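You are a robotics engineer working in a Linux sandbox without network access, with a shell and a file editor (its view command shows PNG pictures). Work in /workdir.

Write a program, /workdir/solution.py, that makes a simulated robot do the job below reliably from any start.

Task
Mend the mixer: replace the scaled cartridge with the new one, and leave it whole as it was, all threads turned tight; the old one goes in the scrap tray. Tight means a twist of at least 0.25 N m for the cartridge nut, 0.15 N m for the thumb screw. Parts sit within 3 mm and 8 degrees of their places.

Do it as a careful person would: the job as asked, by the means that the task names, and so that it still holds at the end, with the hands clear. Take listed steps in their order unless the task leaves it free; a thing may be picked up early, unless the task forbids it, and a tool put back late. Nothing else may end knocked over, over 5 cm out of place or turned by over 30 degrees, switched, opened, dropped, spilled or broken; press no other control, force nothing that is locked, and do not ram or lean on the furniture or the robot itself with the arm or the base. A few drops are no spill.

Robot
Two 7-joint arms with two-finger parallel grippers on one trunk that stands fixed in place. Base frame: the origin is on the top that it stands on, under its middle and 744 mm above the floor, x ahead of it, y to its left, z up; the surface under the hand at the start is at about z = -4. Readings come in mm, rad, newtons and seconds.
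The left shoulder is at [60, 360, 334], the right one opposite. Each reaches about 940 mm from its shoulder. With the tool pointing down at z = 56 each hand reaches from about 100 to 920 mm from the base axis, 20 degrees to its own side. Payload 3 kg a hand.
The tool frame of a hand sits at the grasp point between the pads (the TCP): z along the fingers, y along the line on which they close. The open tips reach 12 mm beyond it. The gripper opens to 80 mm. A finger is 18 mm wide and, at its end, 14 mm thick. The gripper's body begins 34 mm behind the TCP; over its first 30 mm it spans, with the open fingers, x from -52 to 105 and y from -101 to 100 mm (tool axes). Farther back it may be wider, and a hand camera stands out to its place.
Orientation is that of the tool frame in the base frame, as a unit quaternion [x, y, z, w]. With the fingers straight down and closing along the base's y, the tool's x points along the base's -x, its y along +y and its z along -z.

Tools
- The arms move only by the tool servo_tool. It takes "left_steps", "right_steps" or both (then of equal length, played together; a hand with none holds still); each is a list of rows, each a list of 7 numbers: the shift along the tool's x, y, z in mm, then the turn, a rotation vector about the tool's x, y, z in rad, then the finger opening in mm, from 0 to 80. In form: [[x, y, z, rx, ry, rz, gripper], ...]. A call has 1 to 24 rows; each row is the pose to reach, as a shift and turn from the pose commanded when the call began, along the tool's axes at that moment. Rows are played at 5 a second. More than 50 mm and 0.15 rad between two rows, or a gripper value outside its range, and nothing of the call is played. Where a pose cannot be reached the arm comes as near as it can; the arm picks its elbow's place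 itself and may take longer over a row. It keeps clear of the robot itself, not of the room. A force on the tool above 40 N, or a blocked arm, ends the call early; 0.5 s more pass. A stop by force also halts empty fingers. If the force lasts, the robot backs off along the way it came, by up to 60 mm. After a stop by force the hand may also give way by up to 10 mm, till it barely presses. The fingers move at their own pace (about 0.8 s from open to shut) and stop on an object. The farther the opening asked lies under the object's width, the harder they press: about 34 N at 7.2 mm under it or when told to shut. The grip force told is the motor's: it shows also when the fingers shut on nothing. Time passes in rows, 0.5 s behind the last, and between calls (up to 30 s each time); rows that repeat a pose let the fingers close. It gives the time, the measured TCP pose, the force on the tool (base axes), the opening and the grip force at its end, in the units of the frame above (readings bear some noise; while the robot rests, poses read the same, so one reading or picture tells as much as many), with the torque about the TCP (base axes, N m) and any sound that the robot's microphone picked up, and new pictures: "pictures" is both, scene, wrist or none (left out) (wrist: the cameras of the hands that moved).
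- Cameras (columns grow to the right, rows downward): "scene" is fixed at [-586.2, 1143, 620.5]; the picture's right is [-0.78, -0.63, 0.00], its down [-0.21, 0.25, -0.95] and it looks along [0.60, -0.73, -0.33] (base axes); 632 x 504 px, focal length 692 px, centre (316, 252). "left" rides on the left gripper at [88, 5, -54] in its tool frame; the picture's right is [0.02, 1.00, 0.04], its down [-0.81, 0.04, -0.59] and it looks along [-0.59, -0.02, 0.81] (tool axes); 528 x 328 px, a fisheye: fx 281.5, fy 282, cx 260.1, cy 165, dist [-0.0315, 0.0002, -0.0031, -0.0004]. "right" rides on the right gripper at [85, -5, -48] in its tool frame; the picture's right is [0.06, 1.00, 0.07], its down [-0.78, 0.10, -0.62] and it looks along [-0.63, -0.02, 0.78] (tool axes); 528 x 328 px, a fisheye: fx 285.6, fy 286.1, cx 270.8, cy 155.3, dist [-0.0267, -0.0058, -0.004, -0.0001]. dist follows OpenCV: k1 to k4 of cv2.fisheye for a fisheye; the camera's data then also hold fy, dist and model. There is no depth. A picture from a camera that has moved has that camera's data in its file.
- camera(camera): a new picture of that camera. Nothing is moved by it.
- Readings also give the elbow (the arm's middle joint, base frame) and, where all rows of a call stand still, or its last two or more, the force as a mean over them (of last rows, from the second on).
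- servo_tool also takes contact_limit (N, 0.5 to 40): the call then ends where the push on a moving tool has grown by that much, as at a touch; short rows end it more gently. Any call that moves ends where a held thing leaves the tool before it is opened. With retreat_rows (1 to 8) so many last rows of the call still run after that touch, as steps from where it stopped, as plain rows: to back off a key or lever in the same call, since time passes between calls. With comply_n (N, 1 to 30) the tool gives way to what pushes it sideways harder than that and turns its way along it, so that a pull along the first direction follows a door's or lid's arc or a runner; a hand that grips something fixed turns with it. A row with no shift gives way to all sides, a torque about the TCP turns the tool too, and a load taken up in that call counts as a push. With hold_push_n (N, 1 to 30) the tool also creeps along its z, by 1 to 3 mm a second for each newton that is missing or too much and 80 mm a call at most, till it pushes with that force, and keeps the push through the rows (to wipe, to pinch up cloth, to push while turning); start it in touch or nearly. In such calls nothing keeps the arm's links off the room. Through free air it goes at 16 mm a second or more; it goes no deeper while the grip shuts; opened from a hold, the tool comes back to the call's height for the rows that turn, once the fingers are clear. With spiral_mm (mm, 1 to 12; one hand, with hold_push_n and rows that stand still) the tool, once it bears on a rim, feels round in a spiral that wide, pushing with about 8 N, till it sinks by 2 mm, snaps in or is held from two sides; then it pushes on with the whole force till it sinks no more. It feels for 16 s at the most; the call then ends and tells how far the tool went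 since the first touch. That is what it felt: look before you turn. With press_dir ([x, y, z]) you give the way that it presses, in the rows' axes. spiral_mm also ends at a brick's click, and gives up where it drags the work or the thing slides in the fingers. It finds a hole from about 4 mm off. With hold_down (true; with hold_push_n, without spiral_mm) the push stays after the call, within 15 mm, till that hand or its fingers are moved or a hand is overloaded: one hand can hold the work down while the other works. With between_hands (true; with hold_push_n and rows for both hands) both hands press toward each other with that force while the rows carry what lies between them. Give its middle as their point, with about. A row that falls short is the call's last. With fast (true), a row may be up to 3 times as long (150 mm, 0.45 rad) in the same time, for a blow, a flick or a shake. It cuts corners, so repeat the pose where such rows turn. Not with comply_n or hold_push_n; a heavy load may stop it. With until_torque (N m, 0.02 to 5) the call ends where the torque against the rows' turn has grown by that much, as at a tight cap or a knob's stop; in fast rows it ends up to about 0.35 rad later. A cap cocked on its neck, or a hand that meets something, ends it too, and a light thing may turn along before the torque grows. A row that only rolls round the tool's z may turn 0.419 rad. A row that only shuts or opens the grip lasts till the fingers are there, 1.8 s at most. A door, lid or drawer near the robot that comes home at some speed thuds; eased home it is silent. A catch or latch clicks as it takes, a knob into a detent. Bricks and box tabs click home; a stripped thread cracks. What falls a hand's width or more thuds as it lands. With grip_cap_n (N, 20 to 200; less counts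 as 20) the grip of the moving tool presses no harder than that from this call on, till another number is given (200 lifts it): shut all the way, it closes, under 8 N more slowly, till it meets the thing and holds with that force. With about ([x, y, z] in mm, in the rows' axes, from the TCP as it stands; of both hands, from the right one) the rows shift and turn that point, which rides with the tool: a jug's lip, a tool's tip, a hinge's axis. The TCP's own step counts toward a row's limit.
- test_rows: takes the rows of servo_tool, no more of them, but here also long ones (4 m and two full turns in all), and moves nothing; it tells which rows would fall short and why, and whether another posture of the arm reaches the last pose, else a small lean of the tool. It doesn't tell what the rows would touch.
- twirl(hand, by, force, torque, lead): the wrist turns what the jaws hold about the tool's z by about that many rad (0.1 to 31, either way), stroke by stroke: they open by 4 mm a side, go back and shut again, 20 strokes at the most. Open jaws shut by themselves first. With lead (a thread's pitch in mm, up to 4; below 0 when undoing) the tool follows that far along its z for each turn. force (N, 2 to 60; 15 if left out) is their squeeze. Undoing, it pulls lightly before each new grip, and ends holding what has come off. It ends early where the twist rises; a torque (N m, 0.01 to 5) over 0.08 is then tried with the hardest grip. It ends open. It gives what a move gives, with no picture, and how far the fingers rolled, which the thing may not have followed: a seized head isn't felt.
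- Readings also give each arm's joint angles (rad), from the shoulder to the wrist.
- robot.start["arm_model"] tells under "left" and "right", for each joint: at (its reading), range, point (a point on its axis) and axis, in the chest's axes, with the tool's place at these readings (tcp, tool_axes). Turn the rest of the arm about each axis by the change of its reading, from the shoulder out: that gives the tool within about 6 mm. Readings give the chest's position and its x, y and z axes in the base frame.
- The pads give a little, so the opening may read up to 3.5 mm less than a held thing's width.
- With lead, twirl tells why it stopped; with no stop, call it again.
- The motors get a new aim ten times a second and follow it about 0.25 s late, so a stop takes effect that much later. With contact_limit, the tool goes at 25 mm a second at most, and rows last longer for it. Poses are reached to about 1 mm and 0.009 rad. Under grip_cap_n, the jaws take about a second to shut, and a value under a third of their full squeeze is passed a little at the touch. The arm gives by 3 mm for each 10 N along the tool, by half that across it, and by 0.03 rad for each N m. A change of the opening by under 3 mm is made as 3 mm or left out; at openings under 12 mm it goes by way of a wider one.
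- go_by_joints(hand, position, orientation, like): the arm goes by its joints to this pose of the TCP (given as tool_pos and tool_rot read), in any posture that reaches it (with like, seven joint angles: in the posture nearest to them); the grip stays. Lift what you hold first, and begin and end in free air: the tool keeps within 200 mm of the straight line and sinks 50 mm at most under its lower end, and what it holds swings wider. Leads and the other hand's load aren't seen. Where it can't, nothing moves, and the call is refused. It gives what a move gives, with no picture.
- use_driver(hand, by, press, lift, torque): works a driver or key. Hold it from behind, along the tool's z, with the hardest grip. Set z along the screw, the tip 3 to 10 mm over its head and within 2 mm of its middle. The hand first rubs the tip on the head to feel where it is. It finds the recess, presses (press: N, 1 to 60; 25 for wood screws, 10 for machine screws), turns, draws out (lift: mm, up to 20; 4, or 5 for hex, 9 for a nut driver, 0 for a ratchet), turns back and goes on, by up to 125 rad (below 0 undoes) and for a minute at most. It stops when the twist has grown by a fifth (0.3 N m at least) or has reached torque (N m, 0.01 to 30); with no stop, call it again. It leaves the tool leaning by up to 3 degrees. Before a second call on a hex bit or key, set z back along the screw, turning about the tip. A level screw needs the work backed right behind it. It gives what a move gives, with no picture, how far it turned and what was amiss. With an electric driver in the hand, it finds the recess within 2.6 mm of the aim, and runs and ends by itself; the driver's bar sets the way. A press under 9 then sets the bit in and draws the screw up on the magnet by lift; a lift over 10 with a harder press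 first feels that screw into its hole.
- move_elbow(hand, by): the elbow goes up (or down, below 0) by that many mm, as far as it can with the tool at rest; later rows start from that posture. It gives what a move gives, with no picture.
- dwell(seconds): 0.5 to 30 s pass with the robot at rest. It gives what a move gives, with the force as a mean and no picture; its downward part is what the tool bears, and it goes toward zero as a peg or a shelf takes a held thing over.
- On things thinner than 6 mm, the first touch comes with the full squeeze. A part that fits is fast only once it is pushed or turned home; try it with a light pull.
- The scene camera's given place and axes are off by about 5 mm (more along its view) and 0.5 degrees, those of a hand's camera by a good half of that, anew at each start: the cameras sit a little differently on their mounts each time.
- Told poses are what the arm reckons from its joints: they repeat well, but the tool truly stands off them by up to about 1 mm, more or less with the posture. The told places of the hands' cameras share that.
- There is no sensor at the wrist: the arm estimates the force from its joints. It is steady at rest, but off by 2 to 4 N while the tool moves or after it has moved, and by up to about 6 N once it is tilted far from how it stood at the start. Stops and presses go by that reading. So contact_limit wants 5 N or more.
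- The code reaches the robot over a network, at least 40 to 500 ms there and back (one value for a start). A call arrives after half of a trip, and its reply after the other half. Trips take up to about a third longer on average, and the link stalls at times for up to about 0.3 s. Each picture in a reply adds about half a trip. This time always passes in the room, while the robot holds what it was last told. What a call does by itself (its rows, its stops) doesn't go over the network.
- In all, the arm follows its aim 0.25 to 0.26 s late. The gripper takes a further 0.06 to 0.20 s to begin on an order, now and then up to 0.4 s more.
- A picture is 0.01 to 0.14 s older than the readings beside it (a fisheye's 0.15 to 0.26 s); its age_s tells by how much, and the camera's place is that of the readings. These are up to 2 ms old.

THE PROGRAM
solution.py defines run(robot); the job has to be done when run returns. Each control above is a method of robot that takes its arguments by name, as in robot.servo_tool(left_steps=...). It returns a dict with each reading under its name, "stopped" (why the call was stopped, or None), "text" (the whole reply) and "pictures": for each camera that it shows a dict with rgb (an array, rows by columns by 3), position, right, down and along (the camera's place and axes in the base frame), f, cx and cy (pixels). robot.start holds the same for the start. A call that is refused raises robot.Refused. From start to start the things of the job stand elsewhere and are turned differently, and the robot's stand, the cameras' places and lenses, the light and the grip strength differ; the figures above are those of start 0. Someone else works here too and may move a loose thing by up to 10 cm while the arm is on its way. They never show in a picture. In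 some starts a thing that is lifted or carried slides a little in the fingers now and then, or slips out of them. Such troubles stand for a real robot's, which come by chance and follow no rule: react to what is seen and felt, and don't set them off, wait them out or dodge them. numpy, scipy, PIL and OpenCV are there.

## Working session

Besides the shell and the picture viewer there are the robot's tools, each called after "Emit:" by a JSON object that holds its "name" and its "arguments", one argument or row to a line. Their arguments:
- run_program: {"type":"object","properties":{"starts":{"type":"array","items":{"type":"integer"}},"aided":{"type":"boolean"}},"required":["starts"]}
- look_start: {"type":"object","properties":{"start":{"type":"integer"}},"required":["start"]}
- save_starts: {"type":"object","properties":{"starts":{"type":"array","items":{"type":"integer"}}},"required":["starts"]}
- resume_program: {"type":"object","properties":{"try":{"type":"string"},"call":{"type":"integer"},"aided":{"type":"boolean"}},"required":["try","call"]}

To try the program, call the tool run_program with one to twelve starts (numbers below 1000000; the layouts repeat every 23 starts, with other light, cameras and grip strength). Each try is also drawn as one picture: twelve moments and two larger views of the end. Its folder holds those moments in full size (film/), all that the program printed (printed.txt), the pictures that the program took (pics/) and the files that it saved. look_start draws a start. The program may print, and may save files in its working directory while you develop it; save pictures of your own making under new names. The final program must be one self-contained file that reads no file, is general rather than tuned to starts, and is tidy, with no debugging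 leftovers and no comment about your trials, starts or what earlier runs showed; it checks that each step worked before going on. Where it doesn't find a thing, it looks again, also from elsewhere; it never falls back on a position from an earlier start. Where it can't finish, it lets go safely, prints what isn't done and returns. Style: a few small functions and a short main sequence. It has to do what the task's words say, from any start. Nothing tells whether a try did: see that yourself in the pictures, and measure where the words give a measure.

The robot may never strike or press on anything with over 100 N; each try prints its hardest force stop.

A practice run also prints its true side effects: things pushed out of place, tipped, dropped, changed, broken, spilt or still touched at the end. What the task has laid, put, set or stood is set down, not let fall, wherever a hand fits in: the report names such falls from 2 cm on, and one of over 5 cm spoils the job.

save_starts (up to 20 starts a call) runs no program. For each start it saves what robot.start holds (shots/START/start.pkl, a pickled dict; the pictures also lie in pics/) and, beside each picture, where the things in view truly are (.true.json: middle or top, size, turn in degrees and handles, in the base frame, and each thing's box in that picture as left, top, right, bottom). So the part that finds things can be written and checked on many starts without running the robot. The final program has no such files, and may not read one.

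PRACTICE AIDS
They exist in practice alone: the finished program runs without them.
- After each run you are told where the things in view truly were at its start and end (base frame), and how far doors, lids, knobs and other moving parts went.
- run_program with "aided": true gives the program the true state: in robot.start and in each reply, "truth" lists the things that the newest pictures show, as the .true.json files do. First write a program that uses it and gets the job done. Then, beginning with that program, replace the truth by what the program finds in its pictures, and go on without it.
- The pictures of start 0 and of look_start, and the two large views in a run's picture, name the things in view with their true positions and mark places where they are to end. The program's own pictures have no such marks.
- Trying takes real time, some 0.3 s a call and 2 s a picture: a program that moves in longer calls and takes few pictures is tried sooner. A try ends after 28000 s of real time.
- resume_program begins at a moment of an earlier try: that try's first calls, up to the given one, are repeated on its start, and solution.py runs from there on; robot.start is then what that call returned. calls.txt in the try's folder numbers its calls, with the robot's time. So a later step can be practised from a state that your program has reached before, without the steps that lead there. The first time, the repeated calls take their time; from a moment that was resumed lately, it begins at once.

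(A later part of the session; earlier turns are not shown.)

```bash
cd /workdir/dev && wc -l main.py && sed -n 1,330p main.py
```

```text
911 main.py
"""Mend the mixer: strip it, scrap the scaled cartridge, fit the new one and build it up again.

The right hand does the work. A pose is (x, y, z, yaw, lean): the yaw is about the vertical, the
lean about the line on which the fingers close. Lengths are in mm.
"""
import re
from contextlib import suppress
from dataclasses import dataclass, replace
from itertools import cycle

import cv2
import numpy as np
from scipy import ndimage, signal
from scipy.spatial.transform import Rotation

TIP = 12.0                          # from the TCP to the fingertips
SLACK = 16.0                        # by how much the open jaws are wider than a part
HUB = np.array([300.0, 20.0])       # a place before the robot where the hand can turn freely
RIGHT_BASE, LEFT_BASE = np.array([60.0, -360.0]), np.array([60.0, 360.0])
STRETCH = 380.0                     # with the wrist nearer to its base than this, the elbow swings out
YAWS = np.arange(-0.8, 4.5, 0.2)    # what the wrist can turn through
LEANS = 0, -0.35, 0.45, -0.6, 0.7, -0.85
WORK_YAW = 2.0                      # keeps the hand's body and camera off the left arm
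LOOK_LEAN = 0.5                     # brings what is under the camera into its view
SURVEY = [((400, 170, 470), 2.8), ((400, 0, 470), np.pi / 2), ((200, -30, 470), 0.0), ((200, 170, 470), 0.0)]
SECTIONS = (-20, 20, 101, -34), (65, 105, 30, -34), (-52, 65, 25, -46), (-32, 32, 101, -90), (-52, 105, 45, -150)
BODY = np.array([(x, y, z) for back, front, side, z in SECTIONS
                 for x in np.linspace(back, front, 5) for y in np.linspace(-side, side, 11)])
FINGER = np.array([(x, y, z) for x in (-9, 0, 9) for y, z in ((0, TIP), (14, TIP), (16, -8), (35, -28))])

LIGHT, RED, YELLOW, BLUE = (1 / 3, 1 / 3, 1 / 3), (1, -1, 0), (0.5, 0.5, -1), (-1, 0, 1)


@dataclass(frozen=True)
class Part:
    """A part at the mixer's nominal size; heights are over the table, with the part fitted."""
    name: str
    foot: float
    top: float
    tips: float         # how far down the fingertips reach to grip it
    width: float        # between the fingers
    core: float         # opening at which the fingertips bear on its top
    shape: tuple        # from the foot up: the heights at which its radius changes, with that radius
    tint: tuple         # the colour in which it stands out
    on: tuple           # radii at which it shows that colour from above
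    off: tuple          # radii at which it does not
    pitch: float = 0.0
    tight: float = 0.0

    @property
    def height(self):
        return self.top - self.foot

    @property
    def radius(self):
        return self.shape[0][1]


CARTRIDGE = (39, 17.5), (65, 11.5), (86, 9)
SCREW = Part("thumb screw", 141.5, 168.3, 158.3, 21, 0, ((27, 11),), LIGHT, (0, 4, 7), (15,), 0.8, 0.15)
HANDLE = Part("handle", 134.5, 154.5, 136.5, 41, 28, ((20, 21), (34, 11)), LIGHT, (0, 4, 8), (16,))
SHROUD = Part("shroud", 110, 134.3, 116.7, 46.5, 24, ((20, 23), (24, 19)), LIGHT, (14,), (8,))
RING = Part("limiter ring", 121, 130, 122.2, 32, 26, ((9, 16),), RED, (14,), (5, 22))
NUT = Part("cartridge nut", 102, 121, 113, 37, 28, ((19, 18.5),), YELLOW, (15,), (3, 25), 1.5, 0.25)
OLD = Part("scaled cartridge", 63.5, 149.5, 114, 22.5, 0, CARTRIDGE, RED, (10.5,), (20,))
NEW = Part("new cartridge", 63.5, 149.5, 131, 9, 0, CARTRIDGE, BLUE, (10.5,), (3.5, 22))
PARTS = HANDLE, SHROUD, RING, NUT, OLD, NEW
RIM, SPOUT, THREAD_TURNS = 110.0, (55.0, 85.0), 3.6


class Trouble(Exception):
    """A step did not work."""


class FellShort(Trouble):
    """The arm did not reach a pose."""


def wrap(angle, period=2 * np.pi):
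    return (angle + period / 2) % period - period / 2


def heading(angle):
    return np.array([np.cos(angle), np.sin(angle)])


def turn(vector):
    return Rotation.from_rotvec(vector).as_matrix()


def tool_axes(yaw, lean=0.0):
    return turn([0, 0, yaw]) @ np.diag([-1.0, 1.0, -1.0]) @ turn([0, lean, 0])


def raised(pose, by):
    return pose + np.array([0, 0, by, 0, 0])


def backed(pose, height):
    """The pose drawn back up to a height, about along the fingers."""
    along = tool_axes(pose[3], np.clip(pose[4], -0.6, 0.6))[:, 2]
    return pose + np.array([*along * max(height - pose[2], 0) / along[2], 0, 0])


def wrist_from(place, pose):
    return np.linalg.norm(pose[:2] - 220 * tool_axes(*pose[3:])[:2, 2] - place)


def swing(robot, hand, place, z, yaw, joints):
    """Take a hand, fingers down, to a pose in the posture that is nearest to the joint angles."""
    return robot.go_by_joints(hand=hand, position=[*place.tolist(), z], like=np.array(joints).tolist(),
                              orientation=Rotation.from_matrix(tool_axes(yaw)).as_quat().tolist())


class Hand:
    """Moves the right hand and keeps track of the pose that it was last told."""

    def __init__(self, robot):
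        self.robot, self.reply = robot, robot.start
        self.grip = min(80.0, float(self.read("opening")))
        self.held = 0.0         # the width of what it grips
        self.load = None        # the part that it carries
        self.hang = 0.0         # how far that part reaches under the TCP
        self.travel = 235.0     # a height at which the empty hand clears the work
        self.fouls = None       # tells whether a pose would meet the leaflet or the wall
        self.headroom = None    # gives the least height at which it clears the work with its load
        self.resync()
        self.way_in = self.pose

    def read(self, name):
        return np.array(self.reply["right_" + name], float)

    @property
    def pos(self):
        return self.read("tool_pos")

    @property
    def axes(self):
        return Rotation.from_quat(self.read("tool_rot")).as_matrix()

    def resync(self):
        self.aim, self.aim_axes = self.pos, self.axes
        near = 1.0 - self.read("joint angles")[6]
        yaw = near + wrap(np.arctan2(-self.axes[0, 1], self.axes[1, 1]) - near)
        along = tool_axes(yaw).T @ self.axes[:, 2]
        self.pose = np.array([*self.pos, yaw, np.arctan2(along[0], along[2])])

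    def path(self, route, step=45.0):
        poses = [self.pose]
        for goal in route:
            gap = goal - poses[-1]
            count = int(max(np.linalg.norm(gap[:3]) / step, np.linalg.norm(gap[3:]) / 0.125, -gap[2] / 22)) + 1
            poses += list(np.linspace(poses[-1], goal, count + 1)[1:])
        return poses[1:]

    def rows(self, poses):
        rows = [np.zeros(7)]
        for pose in poses:
            spin = Rotation.from_matrix(self.aim_axes.T @ tool_axes(*pose[3:])).as_rotvec()
            if np.linalg.norm(spin - rows[-1][3:6]) > np.pi:
                spin *= 1 - 2 * np.pi / np.linalg.norm(spin)
            rows.append([*self.aim_axes.T @ (pose[:3] - self.aim), *spin, self.grip])
        return np.array(rows[1:]).tolist()

    def play(self, rows, **limits):
        """Play rows; tell whether one of the limits stopped them."""
        self.reply = self.robot.servo_tool(right_steps=rows, **limits)
        why = self.reply["stopped"] or ("a pose is out of reach" if "out of reach" in self.reply["text"] else "")
        if self.read("opening") < self.held - 3:
            why = "the held thing left the tool"
        if why:
            self.resync()
            if "out of reach" in why:
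                raise FellShort(why)
            if "left the tool" in why or not limits:
                raise Trouble(why)
        else:
            self.aim = self.aim + self.aim_axes @ rows[-1][:3]
            self.aim_axes = self.aim_axes @ turn(rows[-1][3:6])
        return bool(why)

    def move(self, *route, step=45.0, **limits):
        """Go through the poses or until a touch; after a move in free air, the measured pose trims the aim."""
        poses = self.path(route, step)
        while poses:
            tilted = [tool_axes(*pose[3:])[:, 2] @ self.aim_axes[:, 2] < np.cos(0.15) for pose in poses[:23]]
            count = [*tilted, True].index(True) + 1
            now, poses = poses[:count], poses[count:]
            if self.play(self.rows(now), **limits):
                return
            self.pose = now[-1]
            if limits and self.pos[2] > self.pose[2] + 1.5:
                return self.rise(self.pos[2] - self.pose[2])
            if any(tilted):
                self.mind_elbow()
        if step > 10:
            slant = Rotation.from_matrix(self.axes @ self.aim_axes.T).as_rotvec()
            self.aim, self.aim_axes = self.aim + 0.3 * (self.pos - self.aim), turn(0.3 * slant) @ self.aim_axes

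    def mind_elbow(self):
        """Raise the elbow again if tilting the hand has swung it out toward the wall."""
        (x, y), elbow = self.pos[:2] - RIGHT_BASE, self.read("elbow")[:2] - RIGHT_BASE
        if elbow @ [y, -x] > 70 * np.hypot(x, y):
            self.reply = self.robot.move_elbow(hand="right", by=200)

    def rise(self, by):
        self.move(raised(self.pose, by), step=8)

    def lower(self, pose, force=8.0):
        """Come down on a pose until something bears the hand, also at a harder push; tell how far over it that is."""
        for more in (0, 4, 4, 4):
            before = self.pos[2]
            self.move(raised(pose, -6 - 0.3 * force), step=min(2, 45 / force), contact_limit=min(force + more, 31))
            if self.pos[2] < pose[2] + 1.5 or (more and self.pos[2] > before - 1):
                break
        return self.pos[2] - pose[2]

    def roll(self, yaw, pace=0.41, **limits):
        by = self.pose[3] - yaw
        count = min(int(abs(by) / pace) + 1, 24)
        if not self.play([[0, 0, 0, 0, 0, by * (k + 1) / count, self.grip] for k in range(count)], **limits):
            self.pose = np.array([*self.pose[:3], yaw, self.pose[4]])

    def jaws(self, opening, squeeze=200):
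        self.grip, self.held = min(float(opening), 80.0), 0.0
        for _ in range(3):
            if not self.play([[0, 0, 0, 0, 0, 0, self.grip]] * 2, grip_cap_n=squeeze):
                break
        return float(self.read("opening"))

    def reachable(self, poses):
        """How many of the poses the arm reaches one after the other."""
        short = re.search(r"short: row (\d+)", self.robot.test_rows(right_steps=self.rows(poses))["text"])
        return int(short.group(1)) - 1 if short else len(poses)

    def roll_range(self, pose):
        """The lowest and the highest yaw that the hand reaches at a pose and a little over and under it."""
        ends = []
        for way in (-1, 1):
            yaws = WORK_YAW + way * np.linspace(0, 2.2, 16)
            count = min(self.reachable([np.array([*raised(pose, by)[:3], yaw, 0]) for yaw in yaws]) for by in (-4, 9))
            ends.append(yaws[max(count - 2, 0)])
        return ends

    def routes(self, goal):
        """Ways to a pose, the plainest first: high over the work, or with a load as low as there is room."""
        near = np.linalg.norm(goal[:2] - self.pose[:2]) < 8 and abs(goal[4] - self.pose[4]) < 0.05
        height = max(goal[2], self.pose[2]) if near else self.travel
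        high, low = ([backed(pose, height - less) for pose in (self.pose, goal)] for less in (0, 22))
        hub = [np.array([*HUB, *pose[2:]]) for pose in high]
        detours = [[], hub, [raised(self.way_in, high[0][2] - self.way_in[2]), hub[1]]]
        if self.load:
            halfway = np.array([*(self.pose + goal)[:3] / 2, *max(self.pose, goal, key=self.headroom)[3:]])
            return (self.skim([*way, goal]) for way in [[halfway], *detours])
        ways = [high] if near else [*([high[0], *way, high[1]] for way in detours), low]
        return [np.repeat(way, 2, 0) for way in ways]

    def skim(self, way):
        """A route that draws the load gently up and takes it along a way just clear of things."""
        level = self.path([raised(pose, self.pose[2] - pose[2]) for pose in (self.pose, *way)])
        poses = [raised(pose, self.headroom(pose) - pose[2]) for pose in level]
        draw = [raised(self.pose, by) for by in (1, 3, 7, 14, 26, 44) if by < poses[0][2] - self.pose[2] - 6]
        return [*draw, *poses, poses[-1]]

    def plan(self, poses, over, margins):
        """The first pose that is within reach with the widest of the margins, and a route to a point over it."""
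        for margin in margins:
            for pose in np.array(poses, float):
                spare = [pose + [*margin * heading(k * np.pi / 2), -6, 0.05 * (-1) ** k, 0] for k in range(4)]
                for route in self.routes(raised(pose, over)):
                    path = self.path([*route, raised(pose, over)])
                    stretch = [wrist_from(RIGHT_BASE, step) for step in path]
                    if min(stretch) < min(STRETCH, stretch[0], stretch[-1]) - 40 or any(map(self.fouls, spare + path)):
                        continue
                    trial = path[::-(len(path) // 20 + 1)][::-1] + spare
                    missed = len(trial) - self.reachable(trial)
                    if not missed:
                        return pose, route
                    if missed <= len(spare):
                        break
        return None

    def unwind(self):
        """Bring the arm back to its plain posture, in which it is free to move and the elbow stays off the wall."""
        with suppress(Trouble):
            self.move(backed(self.pose, self.travel - 22))
        self.reply = swing(self.robot, "right", HUB, 330, WORK_YAW, [1, -0.2, 0, 2.3, 0, 1, 1 - WORK_YAW])
        self.resync()

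    def approach(self, poses, over=0.0, margins=(20, 1)):
        """Travel to a point over the first pose that is well within reach, planning anew on the way if need be."""
        upper_arm, _, forearm, wrist = self.read("joint angles")[2:6]
        stuck = abs(forearm) > 1.8 or wrist < -0.1 or (abs(upper_arm) > 0.9 and not self.held)
        for _ in range(5 if len(poses) else 0):
            if stuck:
                self.unwind()
            if plan := self.plan(poses, over, margins):
                pose, route = plan
                self.way_in = route[-3]
                with suppress(FellShort):
                    self.move(*route, raised(pose, over))
                    return pose
            elif stuck:
                break
            stuck = not plan
        raise Trouble("no way to reach it")


def project(picture, points):
    """Fisheye pixels of points in the base frame."""
    ray = (points - picture["position"]) @ np.array([picture[k] for k in ("right", "down", "along")]).T
    aside = np.linalg.norm(ray[..., :2], axis=-1, keepdims=True) + 1e-9
    angle = np.arctan2(aside, ray[..., 2:])
    angle = angle * np.polyval([*picture["dist"][::-1], 1.0], angle ** 2)
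    return ray[..., :2] / aside * angle * [picture["f"], picture["fy"]] + [picture["cx"], picture["cy"]]


def sample(picture, xy, z):
    """Log colours on a grid of places at height z, and where the picture shows them."""
    pixels = project(picture, np.insert(xy, 2, z, -1)).astype(np.float32)
    colour = cv2.remap(picture["log"], pixels, None, cv2.INTER_LINEAR, borderMode=cv2.BORDER_REPLICATE)
    return colour, np.all((pixels > [30, 1]) & (pixels < picture["limits"]), -1)


class Map:
    """A picture laid out on a level square; rows run along x, columns along y."""

    def __init__(self, picture, centre, z, half, step):
        ticks = np.arange(-round(half / step), round(half / step) + 1) * float(step)
        self.step, self.z, self.eye = step, z, picture["position"]
```

```bash
cd /workdir/dev && sed -n 330,640p main.py
```

```text
        self.step, self.z, self.eye = step, z, picture["position"]
        self.xy = np.stack(np.meshgrid(centre[0] + ticks, centre[1] + ticks, indexing="ij"), -1)
        self.colour, self.shown = sample(picture, self.xy, z)

    def away(self, place):
        return np.hypot(self.xy[:, :1, 0] - place[0], self.xy[:1, :, 1] - place[1])

    def leave_out(self, drums):
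        """Count what upright drums hide as not shown."""
        for place, radius, foot, top in drums:
            for gain in (self.eye[2] - self.z) / (self.eye[2] - np.linspace(foot, top, 4)).clip(1):
                self.shown &= self.away(self.eye[:2] + gain * (place - self.eye[:2])) > gain * (radius + 8)

    def circles(self, radii):
        n = int(max(radii) / self.step) + 1
        radius = np.hypot(*np.mgrid[-n:n + 1, -n:n + 1])
        return np.uint8(np.any([abs(radius - r / self.step) <= 0.5 for r in radii], 0))

    def slopes(self, blur):
        smooth = cv2.GaussianBlur(self.colour, (0, 0), blur / self.step)
        return np.dstack(np.gradient(smooth, self.step, axis=(0, 1)))

    def depth(self, mask):
        """Distance of each cell from the nearest one outside the mask."""
        return ndimage.distance_transform_edt(mask) * self.step

    def peak(self, score):
        best = np.argmax(score)
        return float(score.flat[best]), self.xy.reshape(-1, 2)[best]


def best(matches):
    """The place of the match with the highest score."""
    return max(matches, key=lambda match: match[0])[1]


def round_contrast(view, part, scale):
    """By what contrast each place looks like the middle of the part's top."""
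    tint = view.colour @ np.float32(part.tint)
    contrast = (cv2.erode(tint, view.circles(np.multiply(part.on, scale)))
                - cv2.dilate(tint, view.circles(np.multiply(part.off, scale))))
    return contrast * (view.depth(np.pad(view.shown[1:-1, 1:-1], 1)) > max(part.on + part.off))


def middle(picture, place, z, radius):
    """The point near a place about which the edges within the radius are symmetric."""
    view = Map(picture, place, z, radius + 2, 0.25)
    edges = view.slopes(0.5) * np.clip(radius + 1 - view.away(place), 0, 1)[..., None]
    mirrored = -signal.fftconvolve(edges, edges, mode="same", axes=(0, 1)).sum(-1)
    return (place + view.peak(mirrored * (view.away(place) < 8))[1]) / 2


def bar_angle(picture, place, z, length, half_width):
    """The direction of a bar that runs through a place, from its two mirrored edges."""
    along, across = np.meshgrid(np.linspace(*length, 20), np.linspace(*half_width, 12), indexing="ij")

    def edge(angle, side):
        xy = place + along[..., None] * heading(angle) + side * across[..., None] * heading(angle + np.pi / 2)
        colour, shown = sample(picture, xy, z)
        return (np.diff(colour, axis=1) * shown[:, 1:, None]).mean(0)

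    return max(np.radians(np.arange(0, 360, 0.5)), key=lambda a: (edge(a, 1) * edge(a, -1)).sum())


class Bench:
    """Looks for things and keeps what is known of the table."""

    def __init__(self, hand):
        self.hand, hand.headroom, hand.fouls = hand, self.headroom, self.fouls
        self.mount_error = np.zeros(3)
        self.mount = hand.axes.T @ (self.picture()["position"] - hand.pos)
        self.table, self.scale, self.lever = -4.0, 1.0, np.pi
        self.axis = self.tray = self.leaflet = None
        self.places = {}        # of the parts that are off the mixer
        self.shifts = cycle([(0, 0, 0), (-30, 60, 20), (-30, -60, 20)])     # each survey looks from elsewhere

    def level(self, height):
        return self.table + height * self.scale

    def picture(self):
        hand = self.hand
        picture = dict(hand.robot.camera(camera="right")["pictures"]["right"])
        picture["position"] = picture["position"] + hand.axes @ self.mount_error
        picture["log"] = np.log(cv2.GaussianBlur(np.float32(picture["rgb"]), (0, 0), 0.8) + 8)
        fingertips = project(picture, hand.pos + hand.axes @ [12, 0, TIP])[1]
        picture["limits"], picture["hand"] = (picture["rgb"].shape[1] - 30, fingertips), hand.axes
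        return picture

    def look(self, point, yaw=None):
        """A picture with the camera at a point, or as little over it as will do."""
        poses = [[*np.add(point, [0, 0, up]) - tool_axes(y, LOOK_LEAN) @ self.mount, y, LOOK_LEAN]
                 for up in (0, 60, 120) for y in (YAWS[:-5:2] if yaw is None else [yaw])]
        self.hand.approach(self.ranked(poses) if yaw is None else poses, margins=[10])
        self.hand.jaws(80)
        return self.picture()

    def survey(self):
        """Map the bare table and the leaflet, and find the tray and roughly the mixer and the new cartridge."""
        shift = next(self.shifts)
        self.spots = [(np.add(point, shift), yaw) for point, yaw in SURVEY]
        self.pictures = [self.look(*spot) for spot in self.spots]
        views = [Map(picture, HUB, self.table, 500, 4) for picture in self.pictures]
        self.floor = floor = views[0]
        clear = np.max([v.depth(v.shown & (abs(v.slopes(3)).max(-1) < 0.012)) for v in views], 0)
        patches = ndimage.label(clear > 40)[0]
        self.bare = floor.depth(patches != np.bincount(patches[(patches > 0) & (floor.away(HUB) < 200)]).argmax()) < 45
        self.wall = floor.xy[self.bare, 0].max()
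        self.colour = np.median(floor.colour[self.bare & floor.shown], 0)
        self.tray = best(map(self.tray_match, self.pictures))
        tops = [Map(p, p["position"], self.level(SCREW.top), 300, 1.5) for p in self.pictures]
        self.axis = best(view.peak(round_contrast(view, SCREW, 1.0)) for view in tops)
        self.places[NEW] = best(view.peak(score) for view, score in (self.likeness(p, NEW) for p in self.pictures))
        self.leaflet = self.leaflet_heights(views)

    def leaflet_heights(self, views):
        """A height map, with a margin, of what is large, stands behind the mixer and leans back from its foot."""
        floor, x = self.floor, self.floor.xy[..., 0]
        table = np.any([view.shown & (np.ptp(view.colour - self.colour, axis=-1) < 0.1) for view in views], 0)
        table = ndimage.binary_opening(table, iterations=2) | self.bare | (floor.away(self.tray) < 100)
        covered = ~table & (x > self.axis[0] + 80)
        large = covered & (floor.depth(floor.depth(covered) < 35) < 45)
        foot = ndimage.minimum_filter(np.where(large, x, x.max()).min(0), 30)
        return ndimage.maximum_filter(np.where(large, np.minimum(10 + 2.6 * (x - foot), 280), -50), 7)

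    def fouls(self, pose):
        if self.leaflet is None:
            return False
        axes = tool_axes(*pose[3:])
        hand = pose[:3] + BODY @ axes.T
        cells = np.int32((hand[:, :2] - self.floor.xy[0, 0]) / self.floor.step + 0.5).clip(0, len(self.leaflet) - 1)
        return np.any(hand[:, 2] < self.leaflet[tuple(cells.T)]) or pose[0] - 400 * axes[0, 2] > self.wall - 60

    def likeness(self, picture, part, known=()):
        """A map of the table, and how like a part each place is: in colour, or for the handle like its screw."""
        view = Map(picture, HUB, self.level(min(part.height, 35) + 12 * (part is HANDLE)), 480, 1.5)
        view.leave_out(known)
        if part is HANDLE:
            return view, round_contrast(view, part, self.scale)
        return view, ndimage.gaussian_filter(self.tint(view, part), 6 / view.step)

    def tint(self, view, part):
        """By how much each place has the part's colour; a grey part is a little less blue than the table."""
        if part.tint == LIGHT:
            return (0.3 - abs((view.colour - self.colour) @ BLUE + 0.3)).clip(0) * view.shown
        return (view.colour @ part.tint - max(self.colour @ part.tint, 0)).clip(0, 1) * view.shown

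    def tray_match(self, picture):
        view = Map(picture, HUB, self.table + 15, 450, 3)
        yellow = ndimage.binary_fill_holes(view.shown & ((view.colour - self.colour) @ YELLOW > 0.5))
        return view.peak(ndimage.gaussian_filter(view.depth(yellow), 3))

    def find_tray(self):
        for view in [((*self.tray, 400), None), *SURVEY]:
            size, place = self.tray_match(self.look(*view))
            if size > 36:
                self.tray = place
                return place
        raise Trouble("the scrap tray is not in sight")

    def find(self, part, place, z):
        """The middle of the top, at height z, of a part that stands near a place, with the picture; or None."""
        for up in (140, 150, 200):
            picture = self.look((*place, z + up))
            view = Map(picture, place, z, 60, 1)
            contrast, seen = view.peak(round_contrast(view, part, self.scale))
            if contrast > 0.15 and np.linalg.norm(seen - place) < 8:
                return middle(picture, seen, z, self.scale * max(part.width / 2 + 3, 17)), picture
            if contrast <= 0.05 and part in (OLD, NEW):     # seen askew, the stem hides the neck
                contrast, seen = view.peak(ndimage.gaussian_filter(self.tint(view, part), 6) * (view.away(place) < 35))
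            if contrast > 0.05:
                place = seen
        return None

    def search(self, part):
        """Seek a part all over the table, leaving out the known things and what was like it in the survey."""
        known, matches = self.mixer(PARTS) + self.loose(set(self.places) - {part}), []
        for spot, before in zip(self.spots, self.pictures):
            view, score = self.likeness(self.look(*spot), part, known)
            if part is not NEW:
                score -= ndimage.maximum_filter(self.likeness(before, part)[1], 7).clip(0)
            matches.append(view.peak(score))
        if max(score for score, _ in matches) < 0.1:
            raise Trouble("it is not in sight")
        self.places[part] = best(matches)

    def find_lying(self, part):
        """Find the place two thirds up a part that lies on its side; give the direction of its top."""
        place, steps, (length, radius) = self.places[part], part.shape[:2], part.shape[0]
        picture = self.look((*place, self.level(150 + part.height)))
        view = Map(picture, place, self.level(radius), 90, 1)
        tint, near = self.tint(view, part), view.away(place) < 30
        grid, matches = np.mgrid[-75:76, -75:76].transpose(1, 2, 0) / self.scale, []
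        for way in np.radians(np.arange(0, 360, 3)):
            along, across = grid @ heading(way) + length / 2, abs(grid @ heading(way + np.pi / 2))
            shape = np.any([(along > 0) & (along < top) & (across < side) for top, side in steps], 0)
            border = ndimage.binary_dilation(shape, iterations=7) & ~shape & (along < 65)
            score, place = view.peak(cv2.filter2D(tint, -1, shape / shape.sum() - border / border.sum()) * near)
            matches.append((score, (place, way)))
        place, way = best(matches)

        def texture(end):
            """How much the flutes of the nut's top, or the facets of the shroud's, show at one end."""
            along, across = np.mgrid[-5:0:0.5, -0.85 * radius:0.85 * radius:0.5]
            xy = np.dstack([along + part.height - length / 2, across]) @ [heading(end), heading(end + np.pi / 2)]
            colour = sample(picture, place + self.scale * xy, self.level(radius + np.sqrt(radius ** 2 - across ** 2)))[0]
            return abs(np.diff(ndimage.gaussian_filter(colour.mean(-1), 1), 2)).mean()

        if part in (NUT, SHROUD):
            way = max(way, way + np.pi, key=texture)
        self.places[part] = place + (2 / 3 * part.height - length / 2) * self.scale * heading(way)
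        return way

    def lever_angle(self, picture, hub, z):
        return bar_angle(picture, hub, z, np.array([27, 65]) * self.scale, np.array([6, 13]) * self.scale)

    def drums(self, part, place, foot):
        """A part as upright drums: place, radius, foot, top."""
        drums = [(place, radius, 0, top) for top, radius in part.shape]
        if part is HANDLE:
            drums += [(place + d * heading(self.lever), 11, 11, 20) for d in range(15, 95, 15)]
        return [(at, radius * self.scale, self.level(foot + low), self.level(foot + top)) for at, radius, low, top in drums]

    def mixer(self, parts):
        drums = [(self.axis, 24, self.table, self.level(RIM))]
        drums += [(self.axis + d * heading(self.lever), 14, *map(self.level, SPOUT)) for d in range(30, 125, 15)]
        return drums + [drum for part in parts for drum in self.drums(part, self.axis, part.foot)]

    def loose(self, parts):
        return [drum for part in parts for drum in self.drums(part, self.places[part], 0)]

    def obstacles(self):
        parts, tray = set(PARTS) - {self.hand.load}, (self.tray, 70, self.table, self.table + 28)
        return [tray, *self.mixer(parts - set(self.places)), *self.loose(parts & set(self.places))]

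    def headroom(self, pose):
        """The least height of a pose at which the hand and its load pass clear of the known things."""
        (places, radii, _, tops), hang = map(np.array, zip(*self.obstacles())), self.hand.hang
        load = [[*d * heading(self.lever), -hang] for d in range(0, 80 if self.hand.load is HANDLE else 1, 25)]
        points = np.vstack([BODY @ tool_axes(*pose[3:]).T, load])
        aside = np.linalg.norm(pose[:2] + points[:, None, :2] - places, axis=-1) - radii - 20
        aside[len(BODY):] -= 30
        return max((tops + 14 - points[:, 2:] - 2.5 * aside.clip(0)).max(), self.table + hang + 25)

    def ranked(self, poses, width=0.0):
        """The poses at which the hand has room, wide open or round a part of that width; the best first."""
        (places, radii, _, tops), costs = map(np.array, zip(*self.obstacles())), []
        opening, room = (width * self.scale + SLACK, 2) if width else (80, 15)
        shape = np.vstack([BODY, *((FINGER + [0, opening / 2, 0]) * [1, side, 1] for side in (-1, 1))])
        for pose in np.array(poses, float):
            hand, apart = pose[:3] + shape @ tool_axes(*pose[3:]).T, np.linalg.norm(places - pose[:2], axis=-1)
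            gaps = np.maximum(np.linalg.norm(hand[:, None, :2] - places, axis=-1) - radii, hand[:, 2:] - tops)
            if width:       # the part itself is not in the way, and the fingers may go into the tray
                gaps[:, apart < 1] = gaps[len(BODY):, apart < radii - 20] = np.inf
            gap = min(gaps.min(), hand[:len(BODY), 2].min() - self.table, 10 + 2 * room)
            reach = wrist_from(HUB, pose) + 6 * max(STRETCH - wrist_from(RIGHT_BASE, pose), 0)
            strain = 0.1 * abs(pose[3] - WORK_YAW) + abs(pose[4]) + (reach + pose[2]) / 300
            costs.append((room + 3) / gap + strain if gap > room else np.inf)
        return [poses[k] for k in np.argsort(costs) if costs[k] < np.inf]

    def free_place(self):
        """A place on the bare table with room for the hand, near the mixer."""
        floor = self.floor
        keep_off = [(RIGHT_BASE, STRETCH - 80), (LEFT_BASE, 280), (self.tray, 90), (self.axis, 110)]
        keep_off += [(place + (place - self.axis) / 2, -25) for place in self.places.values()]
        apart = np.min([floor.away(place) - radius for place, radius, *_ in self.obstacles() + keep_off], 0)
        room = np.minimum(floor.depth(self.bare | (floor.away(self.tray) < 130)), 140) + 2 * np.minimum(apart, 80)
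        return floor.peak(room * (floor.away(RIGHT_BASE) < 700) - 0.1 * floor.away(self.axis))[1]


class Job:
    """The steps of the repair. Each can be begun again after trouble."""

    def __init__(self, robot):
        self.hand = Hand(robot)
        self.bench = Bench(self.hand)

    def at_mixer(self, height, yaw=WORK_YAW, lean=0.0):
        """The pose on the mixer's axis with the fingertips at a nominal height."""
        return np.array([*self.bench.axis, self.bench.level(height) + TIP, yaw, lean])

    def seat(self, part):
        """The pose that holds a loose part on the mixer: on the stem's flats, or beside the lever."""
        yaw = {HANDLE: self.bench.lever - 0.5, NEW: self.bench.lever - np.pi / 2}.get(part, WORK_YAW)
        return raised(self.at_mixer(part.tips, yaw), THREAD_TURNS * part.pitch)

    def release(self, by=SLACK):
        self.hand.jaws(self.hand.read("opening") + by)
        self.hand.load = None

    def shut_on(self, width, squeeze=200):
        self.hand.held = self.hand.jaws(0, squeeze)
        if abs(self.hand.held - width * self.bench.scale) > 3:
            raise Trouble("the fingers did not find the part")

    def straddle(self, poses, width):
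        """Bring the open fingers down round a part, at the first of the poses that can be reached."""
        self.hand.jaws(width * self.bench.scale + SLACK)
        pose = self.hand.approach(poses, 35)
        for force in (10, 13):
            if self.hand.pos[2] > pose[2] + 2:
                self.hand.move(pose, step=4, contact_limit=force)
        if self.hand.pos[2] > pose[2] + 10:
            raise Trouble("the fingers met something")

    def grip(self, part, poses, hold=None):
        """Take a part at the first of the poses that can be reached, by its own hold or by another."""
        hold = hold or part
        self.straddle(poses, hold.width)
        self.shut_on(hold.width, 28 if part in (SHROUD, RING) else 200)
        self.hand.load, self.hand.hang = part, (hold.tips - hold.foot) * self.bench.scale + TIP
```

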